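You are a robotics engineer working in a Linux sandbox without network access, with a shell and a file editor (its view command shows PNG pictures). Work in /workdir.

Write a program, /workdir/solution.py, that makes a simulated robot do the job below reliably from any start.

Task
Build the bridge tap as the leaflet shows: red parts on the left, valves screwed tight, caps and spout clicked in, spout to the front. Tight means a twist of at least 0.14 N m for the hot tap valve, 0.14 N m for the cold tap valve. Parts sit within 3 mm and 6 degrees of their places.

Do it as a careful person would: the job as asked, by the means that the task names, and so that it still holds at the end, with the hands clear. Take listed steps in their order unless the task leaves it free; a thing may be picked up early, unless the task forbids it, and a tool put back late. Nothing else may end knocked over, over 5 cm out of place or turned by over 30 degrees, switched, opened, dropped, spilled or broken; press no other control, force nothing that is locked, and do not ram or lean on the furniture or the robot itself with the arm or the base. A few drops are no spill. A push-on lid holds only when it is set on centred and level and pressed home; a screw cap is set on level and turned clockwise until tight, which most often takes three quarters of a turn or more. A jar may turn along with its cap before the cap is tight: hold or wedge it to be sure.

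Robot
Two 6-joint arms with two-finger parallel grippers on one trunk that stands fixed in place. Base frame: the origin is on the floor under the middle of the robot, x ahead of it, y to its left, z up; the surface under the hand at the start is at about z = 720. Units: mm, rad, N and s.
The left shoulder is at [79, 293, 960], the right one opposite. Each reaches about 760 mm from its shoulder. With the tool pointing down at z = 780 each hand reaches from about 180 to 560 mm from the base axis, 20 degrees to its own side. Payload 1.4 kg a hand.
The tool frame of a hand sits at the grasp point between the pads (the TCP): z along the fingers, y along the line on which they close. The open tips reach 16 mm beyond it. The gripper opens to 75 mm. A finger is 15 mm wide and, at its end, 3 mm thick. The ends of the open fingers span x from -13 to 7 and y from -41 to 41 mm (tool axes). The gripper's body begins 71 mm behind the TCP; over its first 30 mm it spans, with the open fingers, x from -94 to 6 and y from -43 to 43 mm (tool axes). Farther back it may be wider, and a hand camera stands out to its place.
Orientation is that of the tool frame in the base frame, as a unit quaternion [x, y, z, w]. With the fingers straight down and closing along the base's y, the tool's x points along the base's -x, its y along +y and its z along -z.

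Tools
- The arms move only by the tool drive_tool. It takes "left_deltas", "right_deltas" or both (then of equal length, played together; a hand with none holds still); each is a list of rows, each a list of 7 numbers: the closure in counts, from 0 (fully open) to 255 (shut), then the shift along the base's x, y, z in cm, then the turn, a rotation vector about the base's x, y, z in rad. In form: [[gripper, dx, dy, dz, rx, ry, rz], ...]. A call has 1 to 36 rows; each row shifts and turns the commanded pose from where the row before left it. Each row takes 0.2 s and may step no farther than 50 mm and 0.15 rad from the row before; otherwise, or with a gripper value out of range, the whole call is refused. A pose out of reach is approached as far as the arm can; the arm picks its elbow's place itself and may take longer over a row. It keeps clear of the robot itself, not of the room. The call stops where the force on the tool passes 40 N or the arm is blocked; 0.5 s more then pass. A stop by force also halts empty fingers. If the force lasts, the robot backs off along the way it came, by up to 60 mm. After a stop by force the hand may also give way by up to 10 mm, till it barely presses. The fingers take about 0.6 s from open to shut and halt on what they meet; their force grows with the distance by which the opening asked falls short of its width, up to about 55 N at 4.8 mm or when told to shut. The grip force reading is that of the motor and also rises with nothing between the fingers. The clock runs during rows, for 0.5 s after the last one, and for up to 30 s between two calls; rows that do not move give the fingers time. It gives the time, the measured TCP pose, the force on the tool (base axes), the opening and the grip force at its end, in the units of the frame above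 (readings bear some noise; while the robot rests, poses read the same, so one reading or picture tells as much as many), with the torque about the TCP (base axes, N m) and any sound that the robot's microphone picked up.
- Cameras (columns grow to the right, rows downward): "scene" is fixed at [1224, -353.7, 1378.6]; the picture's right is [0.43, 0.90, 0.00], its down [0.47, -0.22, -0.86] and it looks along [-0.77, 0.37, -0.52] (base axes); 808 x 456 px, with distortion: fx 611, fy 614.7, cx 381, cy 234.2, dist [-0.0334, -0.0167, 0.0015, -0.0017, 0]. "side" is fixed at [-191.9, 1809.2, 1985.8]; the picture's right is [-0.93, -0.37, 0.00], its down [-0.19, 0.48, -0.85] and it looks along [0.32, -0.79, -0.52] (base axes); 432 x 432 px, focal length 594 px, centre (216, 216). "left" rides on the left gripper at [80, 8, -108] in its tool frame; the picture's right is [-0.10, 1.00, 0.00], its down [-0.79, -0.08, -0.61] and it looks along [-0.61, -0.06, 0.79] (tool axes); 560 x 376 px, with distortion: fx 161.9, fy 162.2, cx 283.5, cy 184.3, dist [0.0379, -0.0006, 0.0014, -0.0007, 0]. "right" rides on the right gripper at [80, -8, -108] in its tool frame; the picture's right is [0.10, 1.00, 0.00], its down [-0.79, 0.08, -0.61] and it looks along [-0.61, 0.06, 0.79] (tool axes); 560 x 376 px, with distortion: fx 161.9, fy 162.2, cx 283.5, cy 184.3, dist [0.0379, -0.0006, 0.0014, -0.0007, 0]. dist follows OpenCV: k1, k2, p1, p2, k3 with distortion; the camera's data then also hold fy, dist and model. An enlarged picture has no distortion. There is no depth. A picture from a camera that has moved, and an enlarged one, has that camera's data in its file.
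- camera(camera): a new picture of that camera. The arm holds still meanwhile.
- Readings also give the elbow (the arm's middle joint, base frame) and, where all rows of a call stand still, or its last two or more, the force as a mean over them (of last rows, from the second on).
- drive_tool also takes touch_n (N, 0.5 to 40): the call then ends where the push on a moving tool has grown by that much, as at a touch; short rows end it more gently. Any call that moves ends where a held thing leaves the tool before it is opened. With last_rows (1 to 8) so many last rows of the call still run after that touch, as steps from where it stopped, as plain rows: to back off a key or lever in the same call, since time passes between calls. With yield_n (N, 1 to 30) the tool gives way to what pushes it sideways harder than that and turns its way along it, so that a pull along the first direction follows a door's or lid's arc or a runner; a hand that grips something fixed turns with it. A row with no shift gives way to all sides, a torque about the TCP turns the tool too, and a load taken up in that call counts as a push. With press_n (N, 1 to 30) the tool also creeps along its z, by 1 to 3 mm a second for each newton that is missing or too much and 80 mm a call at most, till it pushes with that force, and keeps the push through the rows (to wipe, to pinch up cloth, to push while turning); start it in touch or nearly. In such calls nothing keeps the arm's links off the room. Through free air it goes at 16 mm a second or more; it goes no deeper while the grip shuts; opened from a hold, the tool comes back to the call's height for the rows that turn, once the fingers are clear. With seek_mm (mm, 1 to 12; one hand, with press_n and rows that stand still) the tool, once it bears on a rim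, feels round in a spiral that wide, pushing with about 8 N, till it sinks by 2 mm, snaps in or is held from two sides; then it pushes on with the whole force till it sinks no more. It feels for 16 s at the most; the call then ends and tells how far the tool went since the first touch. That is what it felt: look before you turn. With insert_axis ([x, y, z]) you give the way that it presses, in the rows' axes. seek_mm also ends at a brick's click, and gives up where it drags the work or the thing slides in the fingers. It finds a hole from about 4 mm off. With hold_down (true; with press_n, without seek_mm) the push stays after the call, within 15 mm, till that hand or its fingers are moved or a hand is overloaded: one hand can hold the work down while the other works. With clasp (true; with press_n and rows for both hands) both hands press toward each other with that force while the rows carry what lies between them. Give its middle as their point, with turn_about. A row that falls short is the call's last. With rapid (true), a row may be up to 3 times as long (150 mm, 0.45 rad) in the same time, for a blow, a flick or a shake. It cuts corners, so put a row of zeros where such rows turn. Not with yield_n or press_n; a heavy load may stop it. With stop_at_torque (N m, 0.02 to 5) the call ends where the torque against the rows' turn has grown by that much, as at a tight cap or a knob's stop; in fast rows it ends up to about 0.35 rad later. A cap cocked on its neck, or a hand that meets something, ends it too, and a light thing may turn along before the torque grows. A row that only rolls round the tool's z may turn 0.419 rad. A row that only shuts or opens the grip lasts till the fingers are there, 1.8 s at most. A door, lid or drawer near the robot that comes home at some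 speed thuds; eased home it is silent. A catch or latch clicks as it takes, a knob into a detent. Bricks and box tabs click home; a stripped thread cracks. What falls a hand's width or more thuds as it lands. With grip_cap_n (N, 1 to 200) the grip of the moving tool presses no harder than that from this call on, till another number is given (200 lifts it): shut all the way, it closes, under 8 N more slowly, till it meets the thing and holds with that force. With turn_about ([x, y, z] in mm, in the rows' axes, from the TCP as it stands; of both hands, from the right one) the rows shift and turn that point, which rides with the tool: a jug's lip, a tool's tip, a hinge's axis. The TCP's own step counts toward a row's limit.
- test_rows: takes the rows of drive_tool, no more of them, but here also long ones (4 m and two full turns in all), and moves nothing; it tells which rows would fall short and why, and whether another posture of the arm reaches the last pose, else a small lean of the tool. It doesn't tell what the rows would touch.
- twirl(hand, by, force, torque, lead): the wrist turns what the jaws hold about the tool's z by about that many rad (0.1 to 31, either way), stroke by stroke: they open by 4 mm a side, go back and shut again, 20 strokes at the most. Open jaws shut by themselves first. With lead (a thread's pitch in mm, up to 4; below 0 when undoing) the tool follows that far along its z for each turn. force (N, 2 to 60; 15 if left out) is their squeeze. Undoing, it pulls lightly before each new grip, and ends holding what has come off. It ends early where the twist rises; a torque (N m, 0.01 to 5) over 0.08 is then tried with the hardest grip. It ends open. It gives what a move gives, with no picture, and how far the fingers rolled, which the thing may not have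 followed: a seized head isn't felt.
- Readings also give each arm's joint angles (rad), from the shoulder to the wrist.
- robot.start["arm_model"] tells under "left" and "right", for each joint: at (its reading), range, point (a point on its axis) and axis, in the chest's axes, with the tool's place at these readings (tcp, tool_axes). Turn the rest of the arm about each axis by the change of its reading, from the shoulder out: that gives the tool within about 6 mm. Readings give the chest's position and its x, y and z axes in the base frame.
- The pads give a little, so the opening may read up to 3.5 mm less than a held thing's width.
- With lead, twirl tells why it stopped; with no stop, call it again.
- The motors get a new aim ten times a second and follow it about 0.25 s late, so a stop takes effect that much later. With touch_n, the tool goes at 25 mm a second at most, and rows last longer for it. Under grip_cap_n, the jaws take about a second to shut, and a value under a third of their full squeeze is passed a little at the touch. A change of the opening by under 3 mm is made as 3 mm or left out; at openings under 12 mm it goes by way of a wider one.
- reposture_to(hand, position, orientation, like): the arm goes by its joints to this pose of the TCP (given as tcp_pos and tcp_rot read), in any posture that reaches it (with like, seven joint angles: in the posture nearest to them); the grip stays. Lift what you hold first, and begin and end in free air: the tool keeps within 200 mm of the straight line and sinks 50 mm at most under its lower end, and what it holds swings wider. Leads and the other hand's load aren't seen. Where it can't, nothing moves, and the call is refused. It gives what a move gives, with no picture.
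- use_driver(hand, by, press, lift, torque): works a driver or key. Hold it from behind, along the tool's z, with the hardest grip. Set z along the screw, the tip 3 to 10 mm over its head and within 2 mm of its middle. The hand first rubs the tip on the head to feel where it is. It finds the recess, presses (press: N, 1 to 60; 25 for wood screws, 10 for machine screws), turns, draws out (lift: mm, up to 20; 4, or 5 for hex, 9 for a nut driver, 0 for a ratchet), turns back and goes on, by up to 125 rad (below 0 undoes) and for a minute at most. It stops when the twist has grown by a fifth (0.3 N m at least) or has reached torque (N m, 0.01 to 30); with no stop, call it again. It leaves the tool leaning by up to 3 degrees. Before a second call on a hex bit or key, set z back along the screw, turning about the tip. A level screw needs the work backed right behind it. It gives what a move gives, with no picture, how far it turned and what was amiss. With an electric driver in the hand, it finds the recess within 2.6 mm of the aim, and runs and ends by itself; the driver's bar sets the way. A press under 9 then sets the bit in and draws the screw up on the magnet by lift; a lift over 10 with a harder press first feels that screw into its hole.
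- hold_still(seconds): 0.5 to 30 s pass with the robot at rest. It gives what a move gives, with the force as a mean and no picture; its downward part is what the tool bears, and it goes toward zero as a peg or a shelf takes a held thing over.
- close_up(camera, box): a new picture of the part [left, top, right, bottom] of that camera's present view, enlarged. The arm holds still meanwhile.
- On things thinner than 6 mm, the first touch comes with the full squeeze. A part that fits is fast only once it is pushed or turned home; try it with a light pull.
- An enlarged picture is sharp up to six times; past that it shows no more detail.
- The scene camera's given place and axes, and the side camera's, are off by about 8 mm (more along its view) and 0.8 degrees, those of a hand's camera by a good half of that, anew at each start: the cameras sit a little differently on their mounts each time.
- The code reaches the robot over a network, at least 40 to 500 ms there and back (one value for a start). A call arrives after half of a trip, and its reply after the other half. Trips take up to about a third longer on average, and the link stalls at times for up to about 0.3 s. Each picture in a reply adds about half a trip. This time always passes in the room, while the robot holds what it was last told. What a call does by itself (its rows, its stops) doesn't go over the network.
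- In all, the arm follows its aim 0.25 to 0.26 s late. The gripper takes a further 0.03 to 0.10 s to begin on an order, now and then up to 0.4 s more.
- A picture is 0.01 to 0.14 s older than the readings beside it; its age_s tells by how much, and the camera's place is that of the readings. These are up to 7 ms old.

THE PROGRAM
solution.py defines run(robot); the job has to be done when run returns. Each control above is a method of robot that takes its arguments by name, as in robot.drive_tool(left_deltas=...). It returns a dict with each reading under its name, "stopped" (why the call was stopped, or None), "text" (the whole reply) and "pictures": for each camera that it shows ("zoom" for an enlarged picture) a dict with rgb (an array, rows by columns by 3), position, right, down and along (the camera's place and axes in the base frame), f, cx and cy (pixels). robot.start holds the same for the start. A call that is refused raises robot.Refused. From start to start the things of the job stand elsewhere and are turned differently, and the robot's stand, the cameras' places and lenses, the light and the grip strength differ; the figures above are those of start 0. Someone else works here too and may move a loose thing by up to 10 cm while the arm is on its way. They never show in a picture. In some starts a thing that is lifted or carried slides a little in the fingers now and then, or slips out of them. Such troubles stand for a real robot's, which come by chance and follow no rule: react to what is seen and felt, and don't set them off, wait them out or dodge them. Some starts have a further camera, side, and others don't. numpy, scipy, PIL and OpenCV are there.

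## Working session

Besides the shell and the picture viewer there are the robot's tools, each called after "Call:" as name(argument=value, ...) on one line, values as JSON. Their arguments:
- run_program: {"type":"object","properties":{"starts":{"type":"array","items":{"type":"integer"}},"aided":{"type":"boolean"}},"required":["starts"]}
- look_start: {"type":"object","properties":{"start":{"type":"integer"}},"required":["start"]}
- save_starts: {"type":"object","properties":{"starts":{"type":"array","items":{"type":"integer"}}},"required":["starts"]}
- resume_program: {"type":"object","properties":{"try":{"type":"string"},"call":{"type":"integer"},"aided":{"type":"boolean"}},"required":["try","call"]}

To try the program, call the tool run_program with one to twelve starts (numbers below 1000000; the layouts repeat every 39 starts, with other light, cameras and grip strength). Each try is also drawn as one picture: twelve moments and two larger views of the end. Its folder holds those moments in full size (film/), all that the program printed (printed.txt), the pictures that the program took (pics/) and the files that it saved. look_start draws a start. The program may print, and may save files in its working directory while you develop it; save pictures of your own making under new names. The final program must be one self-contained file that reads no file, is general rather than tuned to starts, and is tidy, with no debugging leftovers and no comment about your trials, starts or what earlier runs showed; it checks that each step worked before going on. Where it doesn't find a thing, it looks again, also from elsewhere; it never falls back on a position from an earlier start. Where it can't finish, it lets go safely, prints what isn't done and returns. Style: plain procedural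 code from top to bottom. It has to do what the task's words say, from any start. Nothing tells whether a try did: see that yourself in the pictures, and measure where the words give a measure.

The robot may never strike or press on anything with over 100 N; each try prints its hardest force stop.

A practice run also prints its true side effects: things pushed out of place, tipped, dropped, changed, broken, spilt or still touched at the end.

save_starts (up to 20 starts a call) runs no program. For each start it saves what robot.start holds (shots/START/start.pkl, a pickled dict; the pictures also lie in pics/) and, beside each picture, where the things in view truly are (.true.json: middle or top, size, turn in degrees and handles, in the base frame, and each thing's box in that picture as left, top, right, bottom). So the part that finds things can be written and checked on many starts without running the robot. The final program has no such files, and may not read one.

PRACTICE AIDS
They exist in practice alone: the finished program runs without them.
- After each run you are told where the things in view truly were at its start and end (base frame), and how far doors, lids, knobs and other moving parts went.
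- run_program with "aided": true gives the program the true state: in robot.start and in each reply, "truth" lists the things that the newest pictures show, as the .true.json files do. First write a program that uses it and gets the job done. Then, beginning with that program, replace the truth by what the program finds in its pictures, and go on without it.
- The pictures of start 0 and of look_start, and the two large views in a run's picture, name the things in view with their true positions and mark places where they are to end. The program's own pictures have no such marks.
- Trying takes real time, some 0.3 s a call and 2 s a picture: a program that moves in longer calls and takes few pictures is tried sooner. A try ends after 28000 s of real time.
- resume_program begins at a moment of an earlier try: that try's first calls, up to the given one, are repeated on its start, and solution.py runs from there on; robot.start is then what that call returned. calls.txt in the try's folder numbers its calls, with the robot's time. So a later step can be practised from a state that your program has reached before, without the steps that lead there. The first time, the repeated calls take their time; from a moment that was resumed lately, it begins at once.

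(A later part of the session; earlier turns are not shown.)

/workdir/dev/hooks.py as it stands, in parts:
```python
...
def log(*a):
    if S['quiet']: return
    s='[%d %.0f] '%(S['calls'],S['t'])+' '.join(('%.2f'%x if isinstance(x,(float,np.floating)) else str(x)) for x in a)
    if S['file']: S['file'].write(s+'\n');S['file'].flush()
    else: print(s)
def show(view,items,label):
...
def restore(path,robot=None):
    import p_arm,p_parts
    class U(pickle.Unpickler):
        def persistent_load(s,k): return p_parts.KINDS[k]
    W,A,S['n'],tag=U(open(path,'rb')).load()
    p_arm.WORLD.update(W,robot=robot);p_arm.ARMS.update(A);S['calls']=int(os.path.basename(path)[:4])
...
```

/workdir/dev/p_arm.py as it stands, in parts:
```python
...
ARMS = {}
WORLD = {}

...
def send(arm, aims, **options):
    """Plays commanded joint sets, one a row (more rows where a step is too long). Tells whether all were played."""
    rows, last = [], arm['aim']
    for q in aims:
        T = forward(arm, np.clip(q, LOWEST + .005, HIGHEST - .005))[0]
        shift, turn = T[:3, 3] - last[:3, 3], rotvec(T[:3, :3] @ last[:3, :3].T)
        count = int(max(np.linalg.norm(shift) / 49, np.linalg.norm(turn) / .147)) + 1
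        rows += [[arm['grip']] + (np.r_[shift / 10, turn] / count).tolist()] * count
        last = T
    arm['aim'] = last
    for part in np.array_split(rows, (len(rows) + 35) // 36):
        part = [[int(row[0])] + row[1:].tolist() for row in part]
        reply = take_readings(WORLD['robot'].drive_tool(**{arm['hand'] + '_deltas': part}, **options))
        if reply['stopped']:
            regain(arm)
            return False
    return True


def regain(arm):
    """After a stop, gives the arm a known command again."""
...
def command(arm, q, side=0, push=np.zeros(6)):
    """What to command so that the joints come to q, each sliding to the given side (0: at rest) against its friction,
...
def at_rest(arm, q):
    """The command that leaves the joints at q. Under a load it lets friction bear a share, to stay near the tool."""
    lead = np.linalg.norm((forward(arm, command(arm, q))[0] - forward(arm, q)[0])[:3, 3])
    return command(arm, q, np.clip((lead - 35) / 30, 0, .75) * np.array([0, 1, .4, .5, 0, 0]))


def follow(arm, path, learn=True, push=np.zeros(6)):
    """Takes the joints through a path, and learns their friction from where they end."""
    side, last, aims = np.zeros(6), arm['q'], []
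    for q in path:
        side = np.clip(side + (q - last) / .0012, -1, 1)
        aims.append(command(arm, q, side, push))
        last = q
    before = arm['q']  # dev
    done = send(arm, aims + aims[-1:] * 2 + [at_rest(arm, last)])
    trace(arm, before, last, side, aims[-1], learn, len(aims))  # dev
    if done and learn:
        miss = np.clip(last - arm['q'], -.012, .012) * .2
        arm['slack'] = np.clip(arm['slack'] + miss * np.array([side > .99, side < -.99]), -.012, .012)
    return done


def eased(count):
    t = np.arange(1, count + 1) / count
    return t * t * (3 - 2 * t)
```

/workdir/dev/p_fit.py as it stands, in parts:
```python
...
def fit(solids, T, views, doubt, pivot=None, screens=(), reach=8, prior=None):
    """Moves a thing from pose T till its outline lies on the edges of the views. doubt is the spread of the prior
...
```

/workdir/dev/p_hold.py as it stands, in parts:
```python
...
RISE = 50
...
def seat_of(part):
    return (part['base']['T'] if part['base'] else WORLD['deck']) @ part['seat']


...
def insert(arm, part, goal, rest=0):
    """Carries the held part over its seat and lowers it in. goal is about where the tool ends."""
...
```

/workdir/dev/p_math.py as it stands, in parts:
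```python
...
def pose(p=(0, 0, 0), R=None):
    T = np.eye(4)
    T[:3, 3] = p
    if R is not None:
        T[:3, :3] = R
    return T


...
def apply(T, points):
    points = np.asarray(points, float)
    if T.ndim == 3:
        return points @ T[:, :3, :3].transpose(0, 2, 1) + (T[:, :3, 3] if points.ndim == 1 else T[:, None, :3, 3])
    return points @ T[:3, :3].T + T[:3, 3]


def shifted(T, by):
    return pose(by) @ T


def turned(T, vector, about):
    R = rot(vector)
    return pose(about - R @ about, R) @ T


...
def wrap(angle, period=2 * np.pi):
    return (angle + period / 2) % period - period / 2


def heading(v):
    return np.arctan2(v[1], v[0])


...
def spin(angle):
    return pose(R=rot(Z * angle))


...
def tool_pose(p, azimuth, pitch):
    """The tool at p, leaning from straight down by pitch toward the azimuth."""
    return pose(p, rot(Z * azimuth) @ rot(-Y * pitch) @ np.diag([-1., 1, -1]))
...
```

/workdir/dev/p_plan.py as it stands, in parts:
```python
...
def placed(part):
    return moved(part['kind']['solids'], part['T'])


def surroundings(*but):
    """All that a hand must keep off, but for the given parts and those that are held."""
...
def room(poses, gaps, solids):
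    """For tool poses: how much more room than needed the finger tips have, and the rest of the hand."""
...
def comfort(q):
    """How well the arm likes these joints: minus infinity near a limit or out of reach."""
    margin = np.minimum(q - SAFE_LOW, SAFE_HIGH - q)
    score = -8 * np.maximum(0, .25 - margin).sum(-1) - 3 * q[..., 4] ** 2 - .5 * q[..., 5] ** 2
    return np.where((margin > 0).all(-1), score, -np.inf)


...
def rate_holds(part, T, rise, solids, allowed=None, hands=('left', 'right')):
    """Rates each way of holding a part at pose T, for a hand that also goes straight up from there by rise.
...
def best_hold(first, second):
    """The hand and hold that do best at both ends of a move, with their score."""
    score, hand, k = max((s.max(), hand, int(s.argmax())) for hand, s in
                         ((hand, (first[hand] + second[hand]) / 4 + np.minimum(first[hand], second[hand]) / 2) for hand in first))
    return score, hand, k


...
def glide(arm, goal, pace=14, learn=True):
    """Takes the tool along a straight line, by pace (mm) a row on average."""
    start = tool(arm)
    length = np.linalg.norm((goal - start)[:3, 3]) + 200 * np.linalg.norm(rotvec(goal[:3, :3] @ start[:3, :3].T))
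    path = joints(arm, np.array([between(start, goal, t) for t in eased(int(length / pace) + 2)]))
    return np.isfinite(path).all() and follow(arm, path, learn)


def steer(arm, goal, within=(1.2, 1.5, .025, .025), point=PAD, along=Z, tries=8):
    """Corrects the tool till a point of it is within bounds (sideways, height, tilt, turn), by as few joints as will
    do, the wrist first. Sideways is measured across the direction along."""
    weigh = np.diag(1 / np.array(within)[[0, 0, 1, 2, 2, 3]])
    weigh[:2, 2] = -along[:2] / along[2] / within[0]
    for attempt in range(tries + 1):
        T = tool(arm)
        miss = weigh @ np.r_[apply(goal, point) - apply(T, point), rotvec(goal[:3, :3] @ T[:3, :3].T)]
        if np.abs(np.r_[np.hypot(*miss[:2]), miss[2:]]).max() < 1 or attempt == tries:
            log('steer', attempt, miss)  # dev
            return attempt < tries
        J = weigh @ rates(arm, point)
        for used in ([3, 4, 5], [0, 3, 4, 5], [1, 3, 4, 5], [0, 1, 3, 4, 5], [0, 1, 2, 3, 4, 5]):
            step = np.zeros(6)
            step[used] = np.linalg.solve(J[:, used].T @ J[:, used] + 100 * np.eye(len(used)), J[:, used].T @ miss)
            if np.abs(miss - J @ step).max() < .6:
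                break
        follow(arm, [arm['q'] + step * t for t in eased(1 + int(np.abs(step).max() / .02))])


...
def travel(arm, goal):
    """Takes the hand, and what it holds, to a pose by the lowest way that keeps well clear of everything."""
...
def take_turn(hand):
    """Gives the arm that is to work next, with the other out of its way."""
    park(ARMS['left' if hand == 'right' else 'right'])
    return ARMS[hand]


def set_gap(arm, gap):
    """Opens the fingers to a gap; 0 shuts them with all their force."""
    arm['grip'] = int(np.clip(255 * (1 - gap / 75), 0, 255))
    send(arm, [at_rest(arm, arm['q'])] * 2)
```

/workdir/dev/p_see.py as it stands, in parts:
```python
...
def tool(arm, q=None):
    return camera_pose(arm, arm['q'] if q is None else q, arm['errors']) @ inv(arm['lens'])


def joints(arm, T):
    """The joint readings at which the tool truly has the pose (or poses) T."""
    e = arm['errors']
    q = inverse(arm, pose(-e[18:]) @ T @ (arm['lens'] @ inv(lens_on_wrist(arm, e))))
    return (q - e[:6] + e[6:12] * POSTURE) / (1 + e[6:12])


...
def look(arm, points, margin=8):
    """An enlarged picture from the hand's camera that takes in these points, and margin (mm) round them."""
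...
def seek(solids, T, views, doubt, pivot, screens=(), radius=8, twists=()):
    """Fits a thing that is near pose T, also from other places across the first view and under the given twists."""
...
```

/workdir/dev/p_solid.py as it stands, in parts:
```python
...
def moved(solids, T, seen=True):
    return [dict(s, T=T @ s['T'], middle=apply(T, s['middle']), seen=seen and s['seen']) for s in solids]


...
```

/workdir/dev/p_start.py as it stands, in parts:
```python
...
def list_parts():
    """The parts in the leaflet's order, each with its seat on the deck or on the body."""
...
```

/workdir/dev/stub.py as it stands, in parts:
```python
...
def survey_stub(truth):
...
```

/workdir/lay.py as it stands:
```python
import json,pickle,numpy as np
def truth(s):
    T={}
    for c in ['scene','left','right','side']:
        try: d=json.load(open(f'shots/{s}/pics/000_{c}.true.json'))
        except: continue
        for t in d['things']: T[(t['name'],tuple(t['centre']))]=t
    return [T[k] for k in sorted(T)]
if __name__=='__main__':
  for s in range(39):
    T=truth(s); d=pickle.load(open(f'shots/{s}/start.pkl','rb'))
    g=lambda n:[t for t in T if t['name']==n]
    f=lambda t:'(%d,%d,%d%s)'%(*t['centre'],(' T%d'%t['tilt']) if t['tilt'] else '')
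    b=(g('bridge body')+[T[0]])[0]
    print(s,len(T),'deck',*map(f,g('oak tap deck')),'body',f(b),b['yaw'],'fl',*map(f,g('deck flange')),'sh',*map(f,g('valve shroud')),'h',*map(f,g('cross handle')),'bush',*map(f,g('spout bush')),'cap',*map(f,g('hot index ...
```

Call:
resume_program(try="024_start15", call=347, aided=true)

```text
start 15: the program ran to its end; ended at 755 s after 67 calls; force stops 0; side effects: none; picture: runs/027_start15/film.png
truly, at the start (base frame, mm): deck flange middle [459.0, 234.0, 744.0], turned -166.0 degrees; deck flange middle [348.0, 290.0, 726.0], turned -139.0 degrees; bridge body middle [428.0, -40.0, 777.0], turned -90.0 degrees; valve shroud middle [328.0, -16.0, 732.0], turned 90.0 degrees; cross handle middle [324.0, -135.0, 728.0], turned 96.0 degrees; valve shroud middle [491.0, -252.0, 750.0], turned 1.0 degrees; cross handle middle [432.0, -388.0, 746.0], turned -78.0 degrees; spout bush middle [463.0, 161.0, 755.0], turned 77.0 degrees; hot tap valve middle [655.0, -235.0, 774.0], turned -90.0 degrees; hot index cap middle [420.0, -235.0, 744.0], turned -90.0 degrees; cold tap valve middle [655.0, -300.0, 774.0], turned -90.0 degrees; cold index cap middle [420.0, -295.0, 744.0], turned -90.0 degrees; swan neck spout middle [611.0, 237.0, 760.0], turned 110.0 degrees; oak tap deck middle [560.0, -40.0, 770.0], turned -90.0 degrees; tap kit board middle [540.0, -40.0, 740.0], turned -90.0 degrees
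truly, at the end (base frame, mm): deck flange middle [560.0, -130.0, 774.0], turned 165.0 degrees; deck flange middle [560.0, 51.0, 774.0], turned -164.0 degrees; bridge body middle [561.0, -40.0, 819.0], turned -91.0 degrees; valve shroud middle [328.0, -16.0, 732.0], turned 90.0 degrees; cross handle middle [324.0, -135.0, 728.0], turned 96.0 degrees; valve shroud middle [491.0, -252.0, 750.0], turned 1.0 degrees; cross handle middle [432.0, -388.0, 746.0], turned -78.0 degrees; spout bush middle [422.0, 110.0, 755.0], turned 78.0 degrees; hot tap valve middle [561.0, 50.0, 870.0], turned -58.0 degrees; hot index cap middle [420.0, -235.0, 744.0], turned -90.0 degrees; cold tap valve middle [560.0, -130.0, 864.0], turned -45.0 degrees; cold index cap middle [420.0, -295.0, 744.0], turned -90.0 degrees; swan neck spout middle [611.0, 237.0, 760.0], turned 112.0 degrees; oak tap deck middle [560.0, -40.0, 770.0], turned -90.0 degrees; tap kit board middle [540.0, -40.0, 740.0], turned -90.0 degrees; bridge tap leaflet middle [852.0, 150.0, 853.0], turned -86.0 degrees
```

```bash
cd /workdir; cut -c1-300 runs/027_start15/log.txt
```

```text
[348 0] #67 valve 0.66 0.50 h -0.18 yaw 53.5
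[351 671] #68 valve 0.66 0.50 h 0.12 yaw 53.0
[358 682] steer 5 [-0.32  0.21 -1.26  0.14  0.04  0.03]
[360 684] #69 valve 0.65 0.42 h 0.23 yaw 52.9
[361 686] REPLY ['stopped in row 4 (right hand): the torque grew by the amount asked; the commanded pose is now the measured one'] [[-0.1, 0.8, 0.1], [-0.03, -0.04, 0.01], [-0.1, -0.8, -0.1], [0.03, 0.07, 0.12]] []
[362 686] stroke 0 0.20 False gap 22.30 turned -1.20 [ 0.5  -0.3   0.5   0.03  0.06  0.08] 56.20
[364 688] #70 valve 0.65 0.49 h 0.13 yaw 51.8
[367 692] steer 1 [-0.   -0.04  0.87  0.02  0.05 -0.03]
[369 694] #71 valve 0.64 0.42 h 0.25 yaw 52.6
[370 699] REPLY ['stopped in row 18 (right hand): the torque grew by the amount asked; the commanded pose is now the measured one'] [[0.0, 0.9, 0.0], [0.02, -0.01, -0.03], [-0.6, -0.3, 2.1], [0.19, 0.0, 0.19]] []
[371 700] stroke 1 0.25 False gap 22.30 turned -9.40 [ 0.1  -0.3   1.1   0.13 -0.03  0.12] 56.20
[373 700] #72 valve 0.63 0.46 h 0.15 yaw 43.0
[375 704] steer 0 [-0.76 -0.26  0.07 -0.12  0.05  0.11]
[377 705] #73 valve 0.64 0.39 h 0.37 yaw 42.8
[378 707] REPLY ['stopped in row 4 (right hand): the torque grew by the amount asked; the commanded pose is now the measured one'] [[-0.7, -0.5, 0.2], [0.02, 0.02, -0.01], [-0.4, -0.3, 0.7], [0.17, -0.06, 0.19]] []
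[379 708] stroke 2 0.30 False gap 22.30 turned -0.03 [ 0.3   0.1  -0.6   0.15 -0.06  0.12] 56.10
[381 709] #74 valve 0.62 0.47 h 0.18 yaw 42.9
[383 712] steer 0 [-0.03  0.55  0.12  0.12  0.02  0.07]
[385 714] #75 valve 0.65 0.40 h 0.30 yaw 42.7
[386 716] REPLY ['stopped in row 5 (right hand): the torque grew by the amount asked; the commanded pose is now the measured one'] [[0.2, -0.1, -0.9], [-0.02, 0.01, -0.01], [0.3, 0.6, -0.1], [0.16, 0.06, 0.15]] []
[387 717] stroke 3 0.40 False gap 22.30 turned -0.16 [ 0.6  -0.1  -0.9   0.15  0.04  0.13] 56.20
[389 718] #76 valve 0.63 0.47 h 0.23 yaw 42.8
[391 721] steer 0 [ 0.35 -0.17  0.27 -0.06 -0.11 -0.07]
[393 722] #77 valve 0.65 0.40 h 0.28 yaw 42.7
[394 725] REPLY ['stopped in row 6 (right hand): the torque grew by the amount asked; the commanded pose is now the measured one'] [[1.2, 0.0, 0.5], [-0.01, 0.04, -0.02], [0.5, -0.6, 0.2], [0.22, 0.07, 0.21]] []
[395 726] stroke 4 0.50 False gap 22.30 turned -0.48 [ 1.3   0.2  -0.6   0.16  0.03  0.18] 55.80
[397 726] #78 valve 0.64 0.46 h 0.26 yaw 42.7
[399 730] steer 0 [-0.02 -0.12 -0.03 -0.04  0.11  0.01]
[401 731] #79 valve 0.65 0.39 h 0.39 yaw 42.2
[402 735] REPLY ['stopped in row 9 (right hand): the torque grew by the amount asked; the commanded pose is now the measured one'] [[-0.3, 0.4, 0.2], [0.01, -0.02, 0.0], [1.1, -0.9, 0.0], [0.21, 0.05, 0.2]] []
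[403 736] stroke 5 0.70 False gap 22.60 turned -1.23 [ 0.8  -0.7  -0.2   0.21  0.    0.17] 56.10
[405 737] #80 valve 0.63 0.48 h 0.31 yaw 42.7
[409 743] steer 2 [ 0.37 -0.1  -0.04  0.1  -0.09  0.08]
[411 744] #81 valve 0.64 0.40 h 0.42 yaw 42.1
[412 754] stroke 6 1.00 True gap 25.20 turned -16.64 [-2.8  -3.7   0.4   0.06  0.04  0.79] 56.20
[414 754] #82 valve 0.61 0.46 h 0.09 yaw 42.4
```

```bash
cd /workdir; python3 -c "
import lay
for s,n in((1,'deck flange'),(8,'cross handle'),(8,'valve shroud'),(26,'bridge body'),(0,'bridge body'),(14,'spout bush'),(0,'swan neck spout'),(0,'hot tap valve')):
    for t in lay.truth(s):
        if t['name']==n: print(s,t)
"
```

```text
1 {'name': 'deck flange', 'centre': [323.0, 248.0, 726.0], 'size': [54.0, 54.0, 12.0], 'yaw': -129.0, 'tilt': 0, 'foot_top_z': [720.0, 732.0], 'box': [131, 168, 153, 186]}
1 {'name': 'deck flange', 'centre': [363.0, 374.0, 738.0], 'size': [54.0, 54.0, 12.0], 'yaw': 133.0, 'tilt': 29, 'foot_top_z': [714.0, 762.0], 'box': [145, 134, 156, 146]}
8 {'name': 'cross handle', 'centre': [368.0, -129.0, 743.0], 'size': [61.0, 61.0, 16.0], 'yaw': 95.0, 'tilt': 41, 'foot_top_z': [715.0, 771.0], 'box': [161, 195, 184, 202]}
8 {'name': 'cross handle', 'centre': [439.0, -362.0, 746.0], 'size': [61.0, 61.0, 16.0], 'yaw': 162.0, 'tilt': 0, 'foot_top_z': [738.0, 754.0], 'box': [70, 200, 90, 218]}
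8 {'name': 'valve shroud', 'centre': [318.0, -208.0, 732.0], 'size': [37.0, 37.0, 24.0], 'yaw': 159.0, 'tilt': 180, 'foot_top_z': [720.0, 744.0], 'box': [141, 177, 155, 191]}
8 {'name': 'valve shroud', 'centre': [355.0, -1.0, 732.0], 'size': [37.0, 37.0, 24.0], 'yaw': 129.0, 'tilt': 0, 'foot_top_z': [720.0, 744.0], 'box': [213, 196, 227, 207]}
26 {'name': 'bridge body', 'centre': [389.0, 9.0, 738.0], 'size': [216.0, 36.0, 78.0], 'yaw': -72.0, 'tilt': 90, 'foot_top_z': [720.0, 756.0], 'box': [156, 177, 210, 227]}
0 {'name': 'bridge body', 'centre': [371.0, 152.0, 769.0], 'size': [216.0, 36.0, 78.0], 'yaw': 160.0, 'tilt': 6, 'foot_top_z': [720.0, 819.0], 'box': [219, 221, 269, 266]}
14 {'name': 'spout bush', 'centre': [264.0, 122.0, 734.0], 'size': [32.0, 32.0, 35.0], 'yaw': -102.0, 'tilt': 83, 'foot_top_z': [713.0, 756.0], 'box': [150, 262, 169, 280]}
0 {'name': 'swan neck spout', 'centre': [611.0, 337.0, 760.0], 'size': [28.0, 146.0, 214.0], 'yaw': 111.0, 'tilt': 90, 'foot_top_z': [746.0, 774.0], 'box': [128, 240, 185, 274]}
0 {'name': 'hot tap valve', 'centre': [655.0, -135.0, 774.0], 'size': [27.0, 24.0, 68.0], 'yaw': -90.0, 'tilt': 0, 'foot_top_z': [740.0, 808.0], 'box': [199, 182, 205, 194]}
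```

```bash
cd /workdir/dev; python3 - <<'E'
import re
s=open('p_arm.py').read()
s=s.replace('''def follow(arm, path, learn=True, push=np.zeros(6)):''','''def follow(arm, path, learn=True, push=np.zeros(6), **options):''')
s=s.replace('''aims[-1:] * 2 + [at_rest(arm, last)])''','''aims[-1:] * 2 + [at_rest(arm, last)], **options)''')
open('p_arm.py','w').write(s)
s=open('p_plan.py').read()
s=s.replace('''        follow(arm, [arm['q'] + step * t for t in eased(1 + int(np.abs(step).max() / .02))])''','''        step *= min(1, .06 / np.abs(step).max())
        follow(arm, [arm['q'] + step * t for t in eased(1 + int(np.abs(step).max() / .02))])''')
s=s.replace('''    score = -8 * np.maximum(0, .25 - margin).sum(-1) - 3 * q[..., 4] ** 2 - .5 * q[..., 5] ** 2
''','''    score = -8 * np.maximum(0, .25 - margin).sum(-1) - 3 * q[..., 4] ** 2 - .5 * q[..., 5] ** 2
    score -= 25 * np.maximum(0, -.72 - q[..., 2])
''')
open('p_plan.py','w').write(s)
E
cat > p_work.py <<'E'
from p_hold import *

# ---------------------------------------------------------------- screwing and pressing

STEM, NUT = 33, 12.5  # how high over a valve's seat the pads take its stem, and its nut
TIGHT = .35  # N m


def round_valve(seat, height, azimuth, pitch):
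    return tool_pose(seat[:3, 3] + height * Z, azimuth, pitch) @ pose(-PAD)


def plan_strokes(part):
    """The hand and the tool's lean that give the longest stroke round a valve, and the azimuths of its ends."""
    seat, solids, angles = seat_of(part), surroundings(part), np.radians(np.arange(-120, 121, 5))
    plans = []
    for (hand, arm), pitch in itertools.product(ARMS.items(), np.radians(np.arange(25, 66, 5))):
        good = np.ones(len(angles), bool)
        for height, gap in ((STEM + 6, 26.), (NUT, 42.)):
            poses = np.array([round_valve(seat, height, a, pitch) for a in angles])
            q = joints(arm, poses)
            good &= (comfort(q) > -6) & (q[:, 2] > -.8) & (room(poses, np.full(len(poses), gap), solids)[1] > 2)
        for usable, run in itertools.groupby(range(len(angles)), good.__getitem__):
            run = list(run)
            spare = max(0, len(run) - 27) // 2
            if usable:
                plans.append((min(len(run), 27) + .2 * spare - 6 * pitch, hand, pitch, angles[run[-1] - spare], angles[run[0] + spare]))
    return max(plans)[1:]


def swing_round(arm, axis, angle, pace, **options):
    """Takes the tool round the upright axis through a point."""
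    T = tool(arm)
    poses = np.array([turned(T, Z * angle * t, axis) for t in eased(int(abs(angle) / pace) + 2)])
    path = joints(arm, poses)
    return np.isfinite(path).all() and follow(arm, path, False, **options)


def sight_valve(arm, part):
    """Looks at the valve in its pillar. Gives its height over its seat, and the seat's pose."""
    kind, body = part['kind'], part['base']
    seat = seat_of(part)
    view = look(arm, apply(seat, [(x, y, z) for x in (-18, 18) for y in (-18, 18) for z in (-22, 36)]), 3)
    work = moved(placed(body), inv(seat))
    S, share = seek(work, seat, [view], [3, 3, 3, .004, .004, .004], np.zeros(3), view['hand'] + placed(part), 7)
    prior = pose(S[:3, 3] + (part['T'] - seat)[2, 3] * Z, part['T'][:3, :3])
    screens = view['hand'] + moved(work, S)
    T, found = max((fit(kind['solids'], prior @ spin(a), [view], [.15, .15, 2, .004, .004, .2], None, screens, 10)[:2]
                    for a in np.radians([0, -20, 20])), key=lambda f: f[1])
    show(view, [(work, S), (kind['solids'], T)], 'valve %.2f %.2f h %.2f yaw %.1f' % (share, found, (T - S)[2, 3], np.degrees(heading(T[:3, 0])) % 60))  # dev
    part['T'] = shifted(T, (seat - S)[:3, 3])
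    return (T - S)[2, 3], S


def azimuth_of(arm):
    return heading(tool(arm)[:3, 1]) - np.pi / 2


def run_down(arm, part, pitch, first, last):
    """Turns the valve in by its stem, stroke by stroke. Tells whether it came down to its seat."""
    heights = []
    while len(heights) < 30:
        height, seat = sight_valve(arm, part)
        heights.append(height)
        if height < .6 or len(heights) > 4 and heights[-5] - height < .5:
            break
        steer(arm, round_valve(seat, STEM + height, first, pitch), (2.2, 3, .035, .08), tries=4)
        set_gap(arm, 0)
        swing_round(arm, seat[:3, 3], last - first, .085, push=np.r_[-1.5 * Z, 0, 0, 0])
        set_gap(arm, 24)
        back = [round_valve(seat, STEM + height, last + (first - last) * t, pitch) for t in eased(int((first - last) / .12) + 2)]
        follow(arm, joints(arm, np.array(back)))
    return heights[-1] < 1.5


def tighten(arm, part, pitch, first, last):
    """Turns the valve by the flats of its nut till the torque stops it and it goes no farther."""
    flats, middle = np.pi / 6, (first + last) / 2 + .15
    set_gap(arm, 42)
    for attempt in range(10):
        height, seat = sight_valve(arm, part)
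        goal = round_valve(seat, NUT + height, middle + wrap(heading(part['T'][:3, 0]) + flats - middle, np.pi / 3), pitch)
        if np.linalg.norm((tool(arm) - goal)[:3, 3]) > 6 or abs(azimuth_of(arm) - heading(goal[:3, 2])) > .06:
            glide(arm, shifted(goal, 7 * Z))
            steer(arm, shifted(goal, 7 * Z), (2, 3, .03, .05), tries=3)
            glide(arm, goal, 4, learn=False)
        steer(arm, goal, (1.6, 1.6, .03, .04), tries=5)
        set_gap(arm, 0)
        gap, before, stopped = arm['gap'], azimuth_of(arm), False
        if gap > 24.6:
            flats += np.pi / 6
        elif gap > 20:
            swing_round(arm, seat[:3, 3], -.5, .016, stop_at_torque=TIGHT)
            stopped = 'torque' in str(WORLD['stopped'])
        gone = before - azimuth_of(arm)
        log('tighten gap', gap, 'stopped', stopped, 'gone', np.degrees(gone))  # dev
        set_gap(arm, 42)
        if stopped and gone < .06:
            return sight_valve(arm, part)[0] < 1.2
    return False


def screw(part):
    hand, pitch, first, last = plan_strokes(part)
    log('strokes', hand, np.degrees([pitch, first, last]))  # dev
    arm = take_turn(hand)
    arm['grip'] = int(255 * (1 - 24 / 75))
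    goal = round_valve(seat_of(part), STEM + 6, first, pitch)
    travel(arm, shifted(goal, 35 * Z))
    glide(arm, goal, 6)
    done = run_down(arm, part, pitch, first, last) and tighten(arm, part, pitch, first, last)
    glide(arm, shifted(tool(arm), 65 * Z), 8, learn=False)
    return done


def press(arm, point, force):
    """Pushes a point of the tool straight down with about this force (N), and eases off. Tells whether it clicked."""
    q, push = arm['q'], -force * np.r_[Z, np.cross(tool(arm)[:3, :3] @ point, Z)]
    side = np.array([0, 1, 1, 1, 0, 0])
    aims = [command(arm, q, side * (share > 0), share * push) for share in (.2, .4, .6, .75, .9, 1, 1, 1, .7, .4, .15, 0, 0)]
    send(arm, aims)
    log('press', force, (arm['q'] - q) * 1000, 'command', aims[5], WORLD['reply']['text'][-200:].split('\n')[-1])  # dev
    return WORLD['clicked']
E
python3 - <<'E'
s=open('/workdir/dev/p_arm.py').read()
s=s.replace('''        if reply['stopped']:
            regain(arm)''','''        WORLD['stopped'] = reply['stopped']
        WORLD['clicked'] |= 'click' in reply['text']
        if reply['stopped']:
            regain(arm)''')
s=s.replace("WORLD = {}","WORLD = dict(clicked=False, stopped=None)")
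open('/workdir/dev/p_arm.py','w').write(s)
E
cat > /tmp/b.py <<'E'
import sys; sys.path.insert(0,'/workdir/dev');sys.path.insert(0,'/workdir')
from stub import *
import lay,os,time
os.chdir('/workdir')
hooks.restore('/workdir/runs/024_start15/m/0347.pkl')
for a in ARMS.values(): a['errors']=a['errors']*0; a['lens']=a['mount']
for s in (15,3,2,7,13,21,18,26):
    truth=lay.truth(s);WORLD['deck']=pose(np.array([t['centre'] for t in truth if 'oak' in t['name']][0])-[0,0,2]);WORLD['parts']=list_parts();survey_stub(truth)
    print('start',s,WORLD['deck'][:3,3])
    for part in WORLD['parts']:
        t=time.time()
        solids=surroundings(part)
        s1,p1=rate_holds(part,part['T'],RISE,solids);s2,p2=rate_holds(part,seat_of(part),part['kind']['clear']+18,solids)
        score,hand,k=best_hold(s1,s2)
        f=lambda T:'az %4.0f pitch %3.0f q %s'%(np.degrees(heading(T[:3,2])),np.degrees(np.arccos(-T[2,2])),joints(ARMS[hand],T).round(1))
        print('  %-12s %5s %5.1f'%(part['name'],hand,score),f(p1[hand][k]),'|',f(p2[hand][k]) if score>-99 else ('pick',[round(v.max(),1) for v in s1.values()],'seat',[round(v.max(),1) for v in s2.values()]))
        part['T']=seat_of(part);part['seated']=True
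        if 'valve' in part['name']: h,*a=plan_strokes(part);print('      strokes',h,np.degrees(a))
E
python3 /tmp/b.py 2>&1 | cut -c1-170
```

```text
start 15 [560. -40. 768.]
  left flange   left   5.8 az   -4 pitch  30 q [-0.   0.4  1.1 -2.  -0.  -0. ] | az  -30 pitch  30 q [-0.5  1.  -0.4 -1.1 -0.  -0.1]
  right flange  left   3.6 az  -16 pitch  53 q [-0.1  0.6  0.9 -2.4 -0.1 -0.1] | az  -60 pitch  52 q [-0.6  1.2 -0.6 -1.5 -0.3 -0.3]
  body         right   4.2 az   30 pitch  30 q [ 0.6  0.6  0.3 -1.4 -0.1 -0.1] | az   30 pitch  30 q [ 0.5  0.9 -0.5 -0.9  0.   0. ]
  hot valve    right   5.7 az    0 pitch  45 q [ 0.1  0.9 -0.2 -1.5 -0.1 -0.1] | az   30 pitch  45 q [ 0.6  0.8 -0.4 -1.2 -0.1 -0.1]
      strokes left [ 60.  40. -90.]
  cold valve   right   5.7 az    0 pitch  38 q [ 0.   1.  -0.4 -1.2 -0.  -0. ] | az   15 pitch  38 q [ 0.3  0.6 -0.1 -1.2 -0.  -0.1]
      strokes right [ 40.  85. -45.]
  hot shroud    left   5.9 az  -45 pitch  38 q [-0.9  0.6  0.7 -1.9  0.1  0.1] | az  -30 pitch  38 q [-0.5  0.7 -0.2 -1.2 -0.  -0.1]
  cold shroud  right   5.9 az    1 pitch  30 q [ 0.1  0.6  0.4 -1.6 -0.1 -0.1] | az   15 pitch  30 q [ 0.3  0.7 -0.3 -1.  -0.  -0.1]
  hot handle    left   5.6 az  -39 pitch  38 q [-1.1  0.8  0.2 -1.6  0.2  0.3] | az  -45 pitch  38 q [-0.4  0.7 -0.4 -1.  -0.2 -0.3]
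  cold handle  right   5.6 az  -33 pitch  30 q [-0.2  0.5  0.7 -1.6 -0.2 -0.3] | az   45 pitch  30 q [ 0.3  0.7 -0.4 -0.8  0.2  0.4]
  hot cap       left   5.9 az  -60 pitch  45 q [-1.   1.2 -0.6 -1.4 -0.1 -0.1] | az  -30 pitch  45 q [-0.5  0.6 -0.1 -1.3 -0.1 -0.1]
  cold cap     right   6.0 az    0 pitch  30 q [ 0.   0.5  0.8 -1.8 -0.  -0. ] | az   15 pitch  30 q [ 0.3  0.7 -0.4 -0.9 -0.  -0.1]
  bush         right   5.9 az   47 pitch  38 q [ 0.9  1.1 -0.5 -1.2 -0.  -0. ] | az   30 pitch  38 q [ 0.5  0.8 -0.3 -1.1  0.   0. ]
  spout         left   1.6 az    0 pitch  30 q [-0.2  1.2 -0.5 -1.1  0.1 -1.4] | az  -60 pitch  90 q [-0.4  0.7  0.3 -2.5 -0.6  0. ]
start 3 [560.  10. 768.]
  left flange   left   5.9 az   16 pitch  23 q [ 0.3  0.6  0.5 -1.5  0.   0. ] | az  -15 pitch  23 q [-0.4  1.  -0.5 -0.9  0.   0.1]
  right flange right   5.5 az   37 pitch  38 q [ 1.1  1.1 -0.4 -1.3 -0.3 -0.4] | az   45 pitch  38 q [ 0.4  0.9 -0.1 -1.4  0.3  0.3]
  body         right   3.9 az   32 pitch  38 q [ 0.6  0.6  0.3 -1.6 -0.  -0. ] | az   30 pitch  38 q [ 0.6  0.9 -0.4 -1.1 -0.  -0. ]
  hot valve    right   5.6 az   15 pitch  52 q [ 0.2  0.9 -0.1 -1.8  0.1  0.1] | az   45 pitch  52 q [ 0.7  0.9 -0.4 -1.4  0.1  0.1]
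      strokes left [ 45.  45. -85.]
  cold valve   right   5.7 az    0 pitch  38 q [ 0.1  1.  -0.4 -1.2 -0.1 -0.1] | az   30 pitch  38 q [ 0.4  0.7 -0.2 -1.1  0.1  0.1]
      strokes right [ 50.  90. -40.]
  hot shroud    left   5.9 az  -55 pitch  38 q [-1.   0.9  0.1 -1.7  0.   0. ] | az  -15 pitch  38 q [-0.4  0.7 -0.1 -1.2  0.1  0.1]
  cold shroud  right   5.9 az   13 pitch  30 q [ 0.2  0.9 -0.1 -1.3  0.   0. ] | az   30 pitch  30 q [ 0.4  0.8 -0.4 -0.9  0.1  0.1]
  hot handle    left   5.7 az  -34 pitch  30 q [-0.8  0.5  0.7 -1.8  0.1  0.2] | az  -45 pitch  30 q [-0.3  0.8 -0.5 -0.8 -0.2 -0.4]
  cold handle  right   5.2 az  -36 pitch  38 q [ 0.1  0.4  0.9 -1.8 -0.4 -0.6] | az   45 pitch  38 q [ 0.4  0.7 -0.3 -1.   0.3  0.3]
  hot cap       left   5.9 az  -60 pitch  38 q [-0.9  1.1 -0.5 -1.3 -0.1 -0.1] | az  -15 pitch  38 q [-0.4  0.6 -0.2 -1.1  0.1  0.1]
  cold cap     right   6.0 az   17 pitch  30 q [ 0.2  0.5  0.7 -1.7  0.1  0.1] | az   30 pitch  30 q [ 0.4  0.8 -0.5 -0.8  0.1  0.1]
  bush         right   5.9 az   61 pitch  38 q [ 1.   0.8  0.2 -1.6  0.   0. ] | az   30 pitch  38 q [ 0.6  0.9 -0.5 -1.  -0.  -0. ]
  spout         left   1.3 az    0 pitch  30 q [-0.1  1.1 -0.5 -1.2  0.1 -1.5] | az  -60 pitch  90 q [-0.3  0.7  0.4 -2.6 -0.7  0. ]
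start 2 [560. 110. 768.]
  left flange   left   5.9 az   30 pitch  15 q [ 0.4  0.6  0.5 -1.3  0.   0.1] | az  -15 pitch  15 q [-0.2  1.  -0.5 -0.8 -0.  -0.1]
  right flange right   5.7 az   64 pitch  45 q [ 0.9  1.3 -0.7 -1.4  0.1  0.1] | az   30 pitch  45 q [ 0.6  0.9 -0.2 -1.6 -0.  -0. ]
  body          left   0.6 az -145 pitch  23 q [-0.   0.7  0.2 -0.6 -0.2  0.6] | az   45 pitch  23 q [-0.6  1.  -0.6 -0.5  0.4 -1.8]
  hot valve    right   3.7 az   30 pitch  68 q [ 0.3  1.   0.  -2.2  0.2  0.1] | az   45 pitch  68 q [ 0.8  1.1 -0.5 -1.7 -0.   0. ]
      strokes left [ 30.  55. -80.]
  cold valve   right   5.7 az   15 pitch  45 q [ 0.2  1.  -0.3 -1.5  0.   0. ] | az   30 pitch  45 q [ 0.6  0.8 -0.3 -1.3 -0.  -0. ]
      strokes right [ 60.  90. -25.]
  hot shroud    left   5.8 az  -21 pitch  23 q [-0.8  0.6  0.5 -1.5  0.1  0.4] | az  -15 pitch  23 q [-0.2  0.8 -0.4 -0.8 -0.  -0.1]
  cold shroud  right   5.7 az   28 pitch  45 q [ 0.8  0.6  0.8 -2.2 -0.2 -0.3] | az   30 pitch  45 q [ 0.6  0.8 -0.2 -1.3 -0.  -0. ]
  hot handle    left   5.4 az  -24 pitch  38 q [-0.7  1.2 -0.6 -1.2  0.2  0.2] | az  -45 pitch  38 q [-0.1  0.6 -0.1 -1.  -0.4 -0.6]
  cold handle  right   5.6 az   -2 pitch  45 q [ 0.1  0.5  0.9 -2.2 -0.1 -0.1] | az   45 pitch  45 q [ 0.5  0.8 -0.3 -1.2  0.2  0.2]
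  hot cap       left   6.0 az  -45 pitch  23 q [-0.8  1.  -0.3 -1.1  0.   0. ] | az  -15 pitch  23 q [-0.2  0.8 -0.5 -0.6 -0.  -0.1]
  cold cap      left   6.0 az  -49 pitch  38 q [-0.9  1.1 -0.4 -1.4  0.   0. ] | az  -30 pitch  38 q [-0.5  0.8 -0.4 -1.  -0.  -0. ]
  bush          left   5.9 az   12 pitch  30 q [ 0.3  0.2  1.1 -1.8 -0.  -0.1] | az  -15 pitch  30 q [-0.4  0.8 -0.3 -0.9  0.1  0.1]
  spout         left   0.3 az    0 pitch  30 q [ 0.1  1.1 -0.5 -1.2 -0.  -1.6] | az  -60 pitch  90 q [-0.1  0.6  0.5 -2.6 -1.   0. ]
start 7 [560. -90. 768.]
  left flange   left   5.8 az    6 pitch  30 q [-0.   0.5  0.7 -1.7  0.1  0.1] | az  -30 pitch  30 q [-0.5  1.1 -0.6 -1.   0.   0. ]
  right flange right   5.7 az   13 pitch  15 q [ 0.8  0.8  0.1 -1.1 -0.1 -0.6] | az   15 pitch  15 q [ 0.2  1.  -0.6 -0.8  0.   0. ]
  body         right   1.6 az  -45 pitch  38 q [ 0.8  0.5  0.5 -0.9 -0.7 -1.6] | az   75 pitch  38 q [ 0.3  0.9 -0.5 -0.8  0.5  0.9]
  hot valve    right   5.7 az    0 pitch  38 q [ 0.   1.  -0.4 -1.2 -0.  -0. ] | az   30 pitch  38 q [ 0.5  0.8 -0.5 -1.  -0.  -0. ]
      strokes left [ 60.  30. -90.]
  cold valve   right   5.7 az    0 pitch  38 q [-0.1  1.  -0.4 -1.2  0.1  0.1] | az   15 pitch  38 q [ 0.2  0.5  0.  -1.2  0.   0. ]
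      strokes right [ 30.  80. -50.]
  hot shroud   right   5.7 az   17 pitch  38 q [ 0.3  0.4  1.2 -2.2  0.   0. ] | az   30 pitch  38 q [ 0.5  0.9 -0.4 -1.1 -0.  -0. ]
  cold shroud  right   5.9 az   -3 pitch  23 q [-0.   1.  -0.4 -1.  -0.  -0. ] | az   15 pitch  23 q [ 0.2  0.8 -0.4 -0.8  0.   0. ]
  hot handle   right   5.2 az   43 pitch  38 q [-0.1  0.7  0.3 -1.5  0.5  0.7] | az   45 pitch  38 q [ 0.5  0.8 -0.5 -1.   0.2  0.2]
  cold handle  right   5.6 az  -29 pitch  30 q [-0.3  0.7  0.3 -1.5 -0.1 -0.2] | az   45 pitch  30 q [ 0.2  0.7 -0.3 -0.8  0.3  0.5]
  hot cap      right   6.0 az    0 pitch  38 q [ 0.1  0.4  0.9 -2.  -0.  -0. ] | az   30 pitch  38 q [ 0.5  0.8 -0.5 -0.9 -0.  -0. ]
  cold cap     right   6.0 az  -14 pitch  23 q [-0.2  0.5  0.6 -1.5 -0.  -0.1] | az   15 pitch  23 q [ 0.2  0.8 -0.6 -0.6  0.   0. ]
  bush         right   5.8 az   44 pitch  45 q [ 0.8  1.1 -0.4 -1.5 -0.  -0. ] | az   15 pitch  45 q [ 0.4  0.6  0.1 -1.4 -0.1 -0.1]
  spout         left   1.7 az    0 pitch  30 q [-0.3  1.2 -0.7 -1.   0.1 -1.3] | az  -60 pitch  90 q [-0.5  0.8  0.1 -2.5 -0.5 -0. ]
start 13 [610.  60. 768.]
  left flange   left   5.8 az   11 pitch  30 q [ 0.4  0.5  0.8 -1.8 -0.1 -0.2] | az  -15 pitch  30 q [-0.3  1.  -0.5 -1.1  0.   0. ]
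  right flange  left   5.7 az   -1 pitch  45 q [-0.3  0.6  0.7 -2.1  0.2  0.2] | az  -30 pitch  45 q [-0.5  1.1 -0.5 -1.4  0.   0. ]
  body         right  -inf az    2 pitch  68 q [ 1.2  1.   0.3 -2.1 -1.   2.4] | ('pick', [np.float64(5.7), np.float64(5.0)], 'seat', [np.float64(3.9), np.float64(3.3)])
  hot valve    right   3.8 az   15 pitch  68 q [ 0.2  1.1 -0.2 -2.1  0.   0. ] | az   45 pitch  68 q [ 0.7  1.1 -0.6 -1.7  0.1  0. ]
      strokes left [ 65.  50. -80.]
  cold valve   right   5.6 az   15 pitch  52 q [ 0.1  1.1 -0.4 -1.6  0.1  0.1] | az   30 pitch  52 q [ 0.4  0.8 -0.2 -1.5  0.1  0.1]
      strokes right [ 65.  80. -30.]
  hot shroud    left   5.9 az  -33 pitch  38 q [-0.7  0.9 -0.1 -1.5  0.1  0.1] | az  -15 pitch  38 q [-0.3  0.8 -0.3 -1.1  0.   0. ]
  cold shroud  right   5.9 az   14 pitch  45 q [ 0.2  1.  -0.1 -1.7  0.   0. ] | az   30 pitch  45 q [ 0.4  0.9 -0.4 -1.3  0.1  0.1]
  hot handle    left   5.3 az  -32 pitch  38 q [-1.   1.  -0.2 -1.4  0.3  0.4] | az  -45 pitch  38 q [-0.2  0.8 -0.5 -0.9 -0.3 -0.5]
  cold handle  right   5.5 az   12 pitch  45 q [-0.1  0.5  0.8 -2.1  0.2  0.2] | az   45 pitch  45 q [ 0.4  0.9 -0.5 -1.1  0.3  0.3]
  hot cap       left   6.0 az  -45 pitch  38 q [-0.8  1.1 -0.4 -1.3  0.   0. ] | az  -15 pitch  38 q [-0.3  0.8 -0.4 -1.   0.   0. ]
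  cold cap     right   5.9 az   17 pitch  45 q [ 0.3  0.6  0.8 -2.2 -0.  -0. ] | az   30 pitch  45 q [ 0.4  0.8 -0.5 -1.1  0.1  0.1]
  bush          left   5.7 az  -13 pitch  45 q [-0.2  0.4  1.2 -2.3 -0.  -0. ] | az  -15 pitch  45 q [-0.4  0.8 -0.3 -1.3  0.1  0.1]
  spout        right  -inf az   45 pitch  90 q [ 0.7  nan  nan  nan  0.1 -1.6] | ('pick', [np.float64(-inf), np.float64(-inf)], 'seat', [np.float64(-0.3), np.float64(2.3)
start 21 [610. -90. 768.]
  left flange   left   5.8 az   -7 pitch  45 q [-0.1  0.6  0.7 -2.1 -0.  -0. ] | az  -30 pitch  45 q [-0.5  1.1 -0.4 -1.4 -0.  -0. ]
  right flange right   5.6 az   20 pitch  30 q [ 0.9  1.  -0.2 -1.2 -0.3 -0.5] | az   15 pitch  30 q [ 0.2  1.  -0.4 -1.1  0.   0. ]
  body         right   2.1 az  -32 pitch  38 q [ 0.9  0.7  0.  -0.8 -0.7 -1.5] | az   45 pitch  38 q [ 0.3  0.9 -0.5 -1.   0.3  0.4]
  hot valve    right   5.7 az    0 pitch  45 q [ 0.   1.1 -0.6 -1.3 -0.  -0. ] | az   30 pitch  45 q [ 0.5  0.9 -0.6 -1.1  0.   0. ]
      strokes left [ 65.  25. -80.]
  cold valve   right   5.7 az    0 pitch  45 q [-0.1  1.1 -0.6 -1.3  0.1  0.1] | az   15 pitch  45 q [ 0.2  0.6 -0.1 -1.3  0.   0. ]
      strokes right [ 55.  75. -50.]
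  hot shroud   right   5.9 az   14 pitch  52 q [ 0.3  0.6  1.  -2.5 -0.  -0. ] | az   30 pitch  52 q [ 0.5  0.8 -0.3 -1.5  0.   0. ]
  cold shroud  right   5.9 az    0 pitch  38 q [-0.1  1.  -0.2 -1.5  0.1  0.1] | az   15 pitch  38 q [ 0.2  0.8 -0.3 -1.2  0.   0. ]
  hot handle   right   3.5 az   45 pitch  52 q [-0.2  0.8  0.3 -1.7  0.7  0.7] | az   45 pitch  52 q [ 0.4  0.8 -0.4 -1.4  0.3  0.2]
  cold handle  right   5.3 az  -44 pitch  38 q [-0.2  0.7  0.3 -1.6 -0.3 -0.4] | az   45 pitch  38 q [ 0.1  0.8 -0.5 -0.9  0.4  0.5]
  hot cap      right   6.0 az    3 pitch  52 q [ 0.   0.6  1.  -2.5  0.   0. ] | az   30 pitch  52 q [ 0.5  0.8 -0.3 -1.4  0.   0. ]
  cold cap     right   5.9 az    0 pitch  38 q [-0.1  0.6  0.7 -1.9  0.1  0.1] | az   15 pitch  38 q [ 0.2  0.7 -0.4 -1.   0.   0. ]
  bush         right   5.9 az   47 pitch  38 q [ 0.7  1.  -0.3 -1.3  0.1  0.1] | az   15 pitch  38 q [ 0.4  0.9 -0.5 -1.  -0.1 -0.1]
  spout        right  -inf az   45 pitch  90 q [ 0.5  nan  nan  nan  0.3 -1.6] | ('pick', [np.float64(-inf), np.float64(-inf)], 'seat', [np.float64(2.9), np.float64(-0.7)
start 18 [660. -40. 768.]
  left flange   left   5.7 az    4 pitch  52 q [ 0.1  0.7  0.7 -2.3 -0.  -0. ] | az  -30 pitch  52 q [-0.4  1.1 -0.4 -1.6 -0.1 -0.1]
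  right flange right   5.8 az   51 pitch  45 q [ 0.9  1.1 -0.2 -1.6 -0.  -0. ] | az   15 pitch  45 q [ 0.3  1.  -0.4 -1.5 -0.  -0. ]
  body         right   2.9 az   22 pitch  52 q [ 0.7  0.6  0.6 -2.  -0.3 -0.2] | az   45 pitch  52 q [ 0.3  1.1 -0.6 -1.3  0.4  0.3]
  hot valve    right   4.2 az    0 pitch  60 q [ 0.1  1.2 -0.6 -1.7 -0.1 -0.1] | az   30 pitch  60 q [ 0.5  1.1 -0.7 -1.4 -0.  -0. ]
      strokes left [ 65.  25. -70.]
  cold valve   right   5.5 az  -15 pitch  60 q [ 0.1  1.2 -0.7 -1.6 -0.3 -0.2] | az   15 pitch  60 q [ 0.3  0.8 -0.1 -1.7 -0.  -0. ]
      strokes right [ 65.  70. -35.]
  hot shroud    left   5.8 az  -47 pitch  52 q [-0.8  1.2 -0.4 -1.7 -0.  -0. ] | az  -30 pitch  52 q [-0.4  1.  -0.5 -1.4 -0.1 -0.1]
  cold shroud  right   5.9 az   -2 pitch  45 q [-0.   0.8  0.3 -1.9 -0.  -0. ] | az   15 pitch  45 q [ 0.3  0.9 -0.5 -1.2 -0.  -0. ]
  hot handle   right  -inf az -112 pitch  45 q [ 0.4  nan  nan  nan -0.5  0.6] | ('pick', [np.float64(-inf), np.float64(5.9)], 'seat', [np.float64(3.4), np.float64(2.3)])
  cold handle  right   4.3 az  -25 pitch  52 q [-0.1  0.7  0.7 -2.2 -0.3 -0.2] | az   45 pitch  52 q [ 0.2  0.9 -0.5 -1.2  0.5  0.4]
  hot cap      right  -inf az   90 pitch  45 q [-0.2  1.2 -0.4 -0.6  0.8 -1.3] | ('pick', [np.float64(-inf), np.float64(6.0)], 'seat', [np.float64(5.9), np.float64(5.9)])
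  cold cap     right   6.0 az    0 pitch  45 q [ 0.   0.7  0.6 -2.  -0.  -0. ] | az   15 pitch  45 q [ 0.3  0.9 -0.6 -1.1 -0.  -0. ]
  bush         right   5.8 az   43 pitch  53 q [ 0.9  1.1 -0.4 -1.6 -0.1 -0.1] | az   15 pitch  52 q [ 0.4  1.  -0.5 -1.4 -0.1 -0.1]
  spout        right  -inf az   45 pitch  90 q [ 0.6  nan  nan  nan  0.2 -1.6] | ('pick', [np.float64(-inf), np.float64(-inf)], 'seat', [np.float64(3.1), np.float64(1.8)]
start 26 [660.  10. 768.]
  left flange   left   5.8 az    9 pitch  45 q [ 0.   0.7  0.4 -1.9  0.1  0.1] | az  -15 pitch  45 q [-0.3  1.1 -0.5 -1.4  0.   0. ]
  right flange right   3.6 az   52 pitch  52 q [ 1.   1.3 -0.6 -1.6 -0.1 -0.1] | az   15 pitch  52 q [ 0.4  1.1 -0.3 -1.7 -0.1 -0.1]
  body         right   3.0 az   48 pitch  60 q [ 0.7  0.7  0.8 -2.6  0.1  0.1] | az   30 pitch  60 q [ 0.5  1.  -0.4 -1.7  0.1  0. ]
  hot valve    right   3.1 az   15 pitch  68 q [ 0.1  1.2 -0.5 -1.9  0.1  0. ] | az   30 pitch  68 q [ 0.6  1.1 -0.7 -1.6 -0.1 -0. ]
      strokes left [ 65.  30. -70.]
  cold valve   right   5.6 az    0 pitch  60 q [ 0.1  1.2 -0.6 -1.7 -0.1 -0. ] | az   15 pitch  60 q [ 0.4  0.8 -0.2 -1.7 -0.1 -0.1]
      strokes right [ 65.  70. -30.]
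  hot shroud    left   3.9 az  -51 pitch  52 q [-0.9  1.   0.1 -2.  -0.  -0. ] | az  -15 pitch  52 q [-0.3  0.9 -0.3 -1.5  0.1  0. ]
  cold shroud  right   3.9 az    9 pitch  53 q [ 0.2  0.7  1.  -2.5 -0.  -0. ] | az   15 pitch  52 q [ 0.4  0.9 -0.4 -1.5 -0.1 -0.1]
  hot handle    left   4.4 az  -57 pitch  52 q [-0.6  1.1 -0.2 -1.7 -0.3 -0.2] | az  -45 pitch  52 q [-0.2  0.9 -0.5 -1.2 -0.4 -0.4]
  cold handle  right   4.4 az   -8 pitch  52 q [-0.1  0.7  0.7 -2.3 -0.  -0. ] | az   45 pitch  52 q [ 0.3  0.9 -0.6 -1.2  0.4  0.3]
  hot cap       left   5.9 az  -45 pitch  52 q [-0.8  1.2 -0.6 -1.6  0.   0. ] | az  -15 pitch  52 q [-0.3  0.8 -0.4 -1.4  0.1  0. ]
  cold cap     right   5.9 az    0 pitch  52 q [ 0.2  0.7  0.7 -2.3 -0.1 -0.1] | az   15 pitch  52 q [ 0.4  0.9 -0.4 -1.3 -0.1 -0.1]
  bush          left   5.7 az  -19 pitch  60 q [-0.3  0.6  0.8 -2.5 -0.1 -0. ] | az  -15 pitch  60 q [-0.5  1.  -0.4 -1.6  0.2  0.1]
  spout        right  -inf az   45 pitch  90 q [ 0.6  nan  nan  nan  0.2 -1.6] | ('pick', [np.float64(-inf), np.float64(-inf)], 'seat', [np.float64(2.3), np.float64(2.6)]
```

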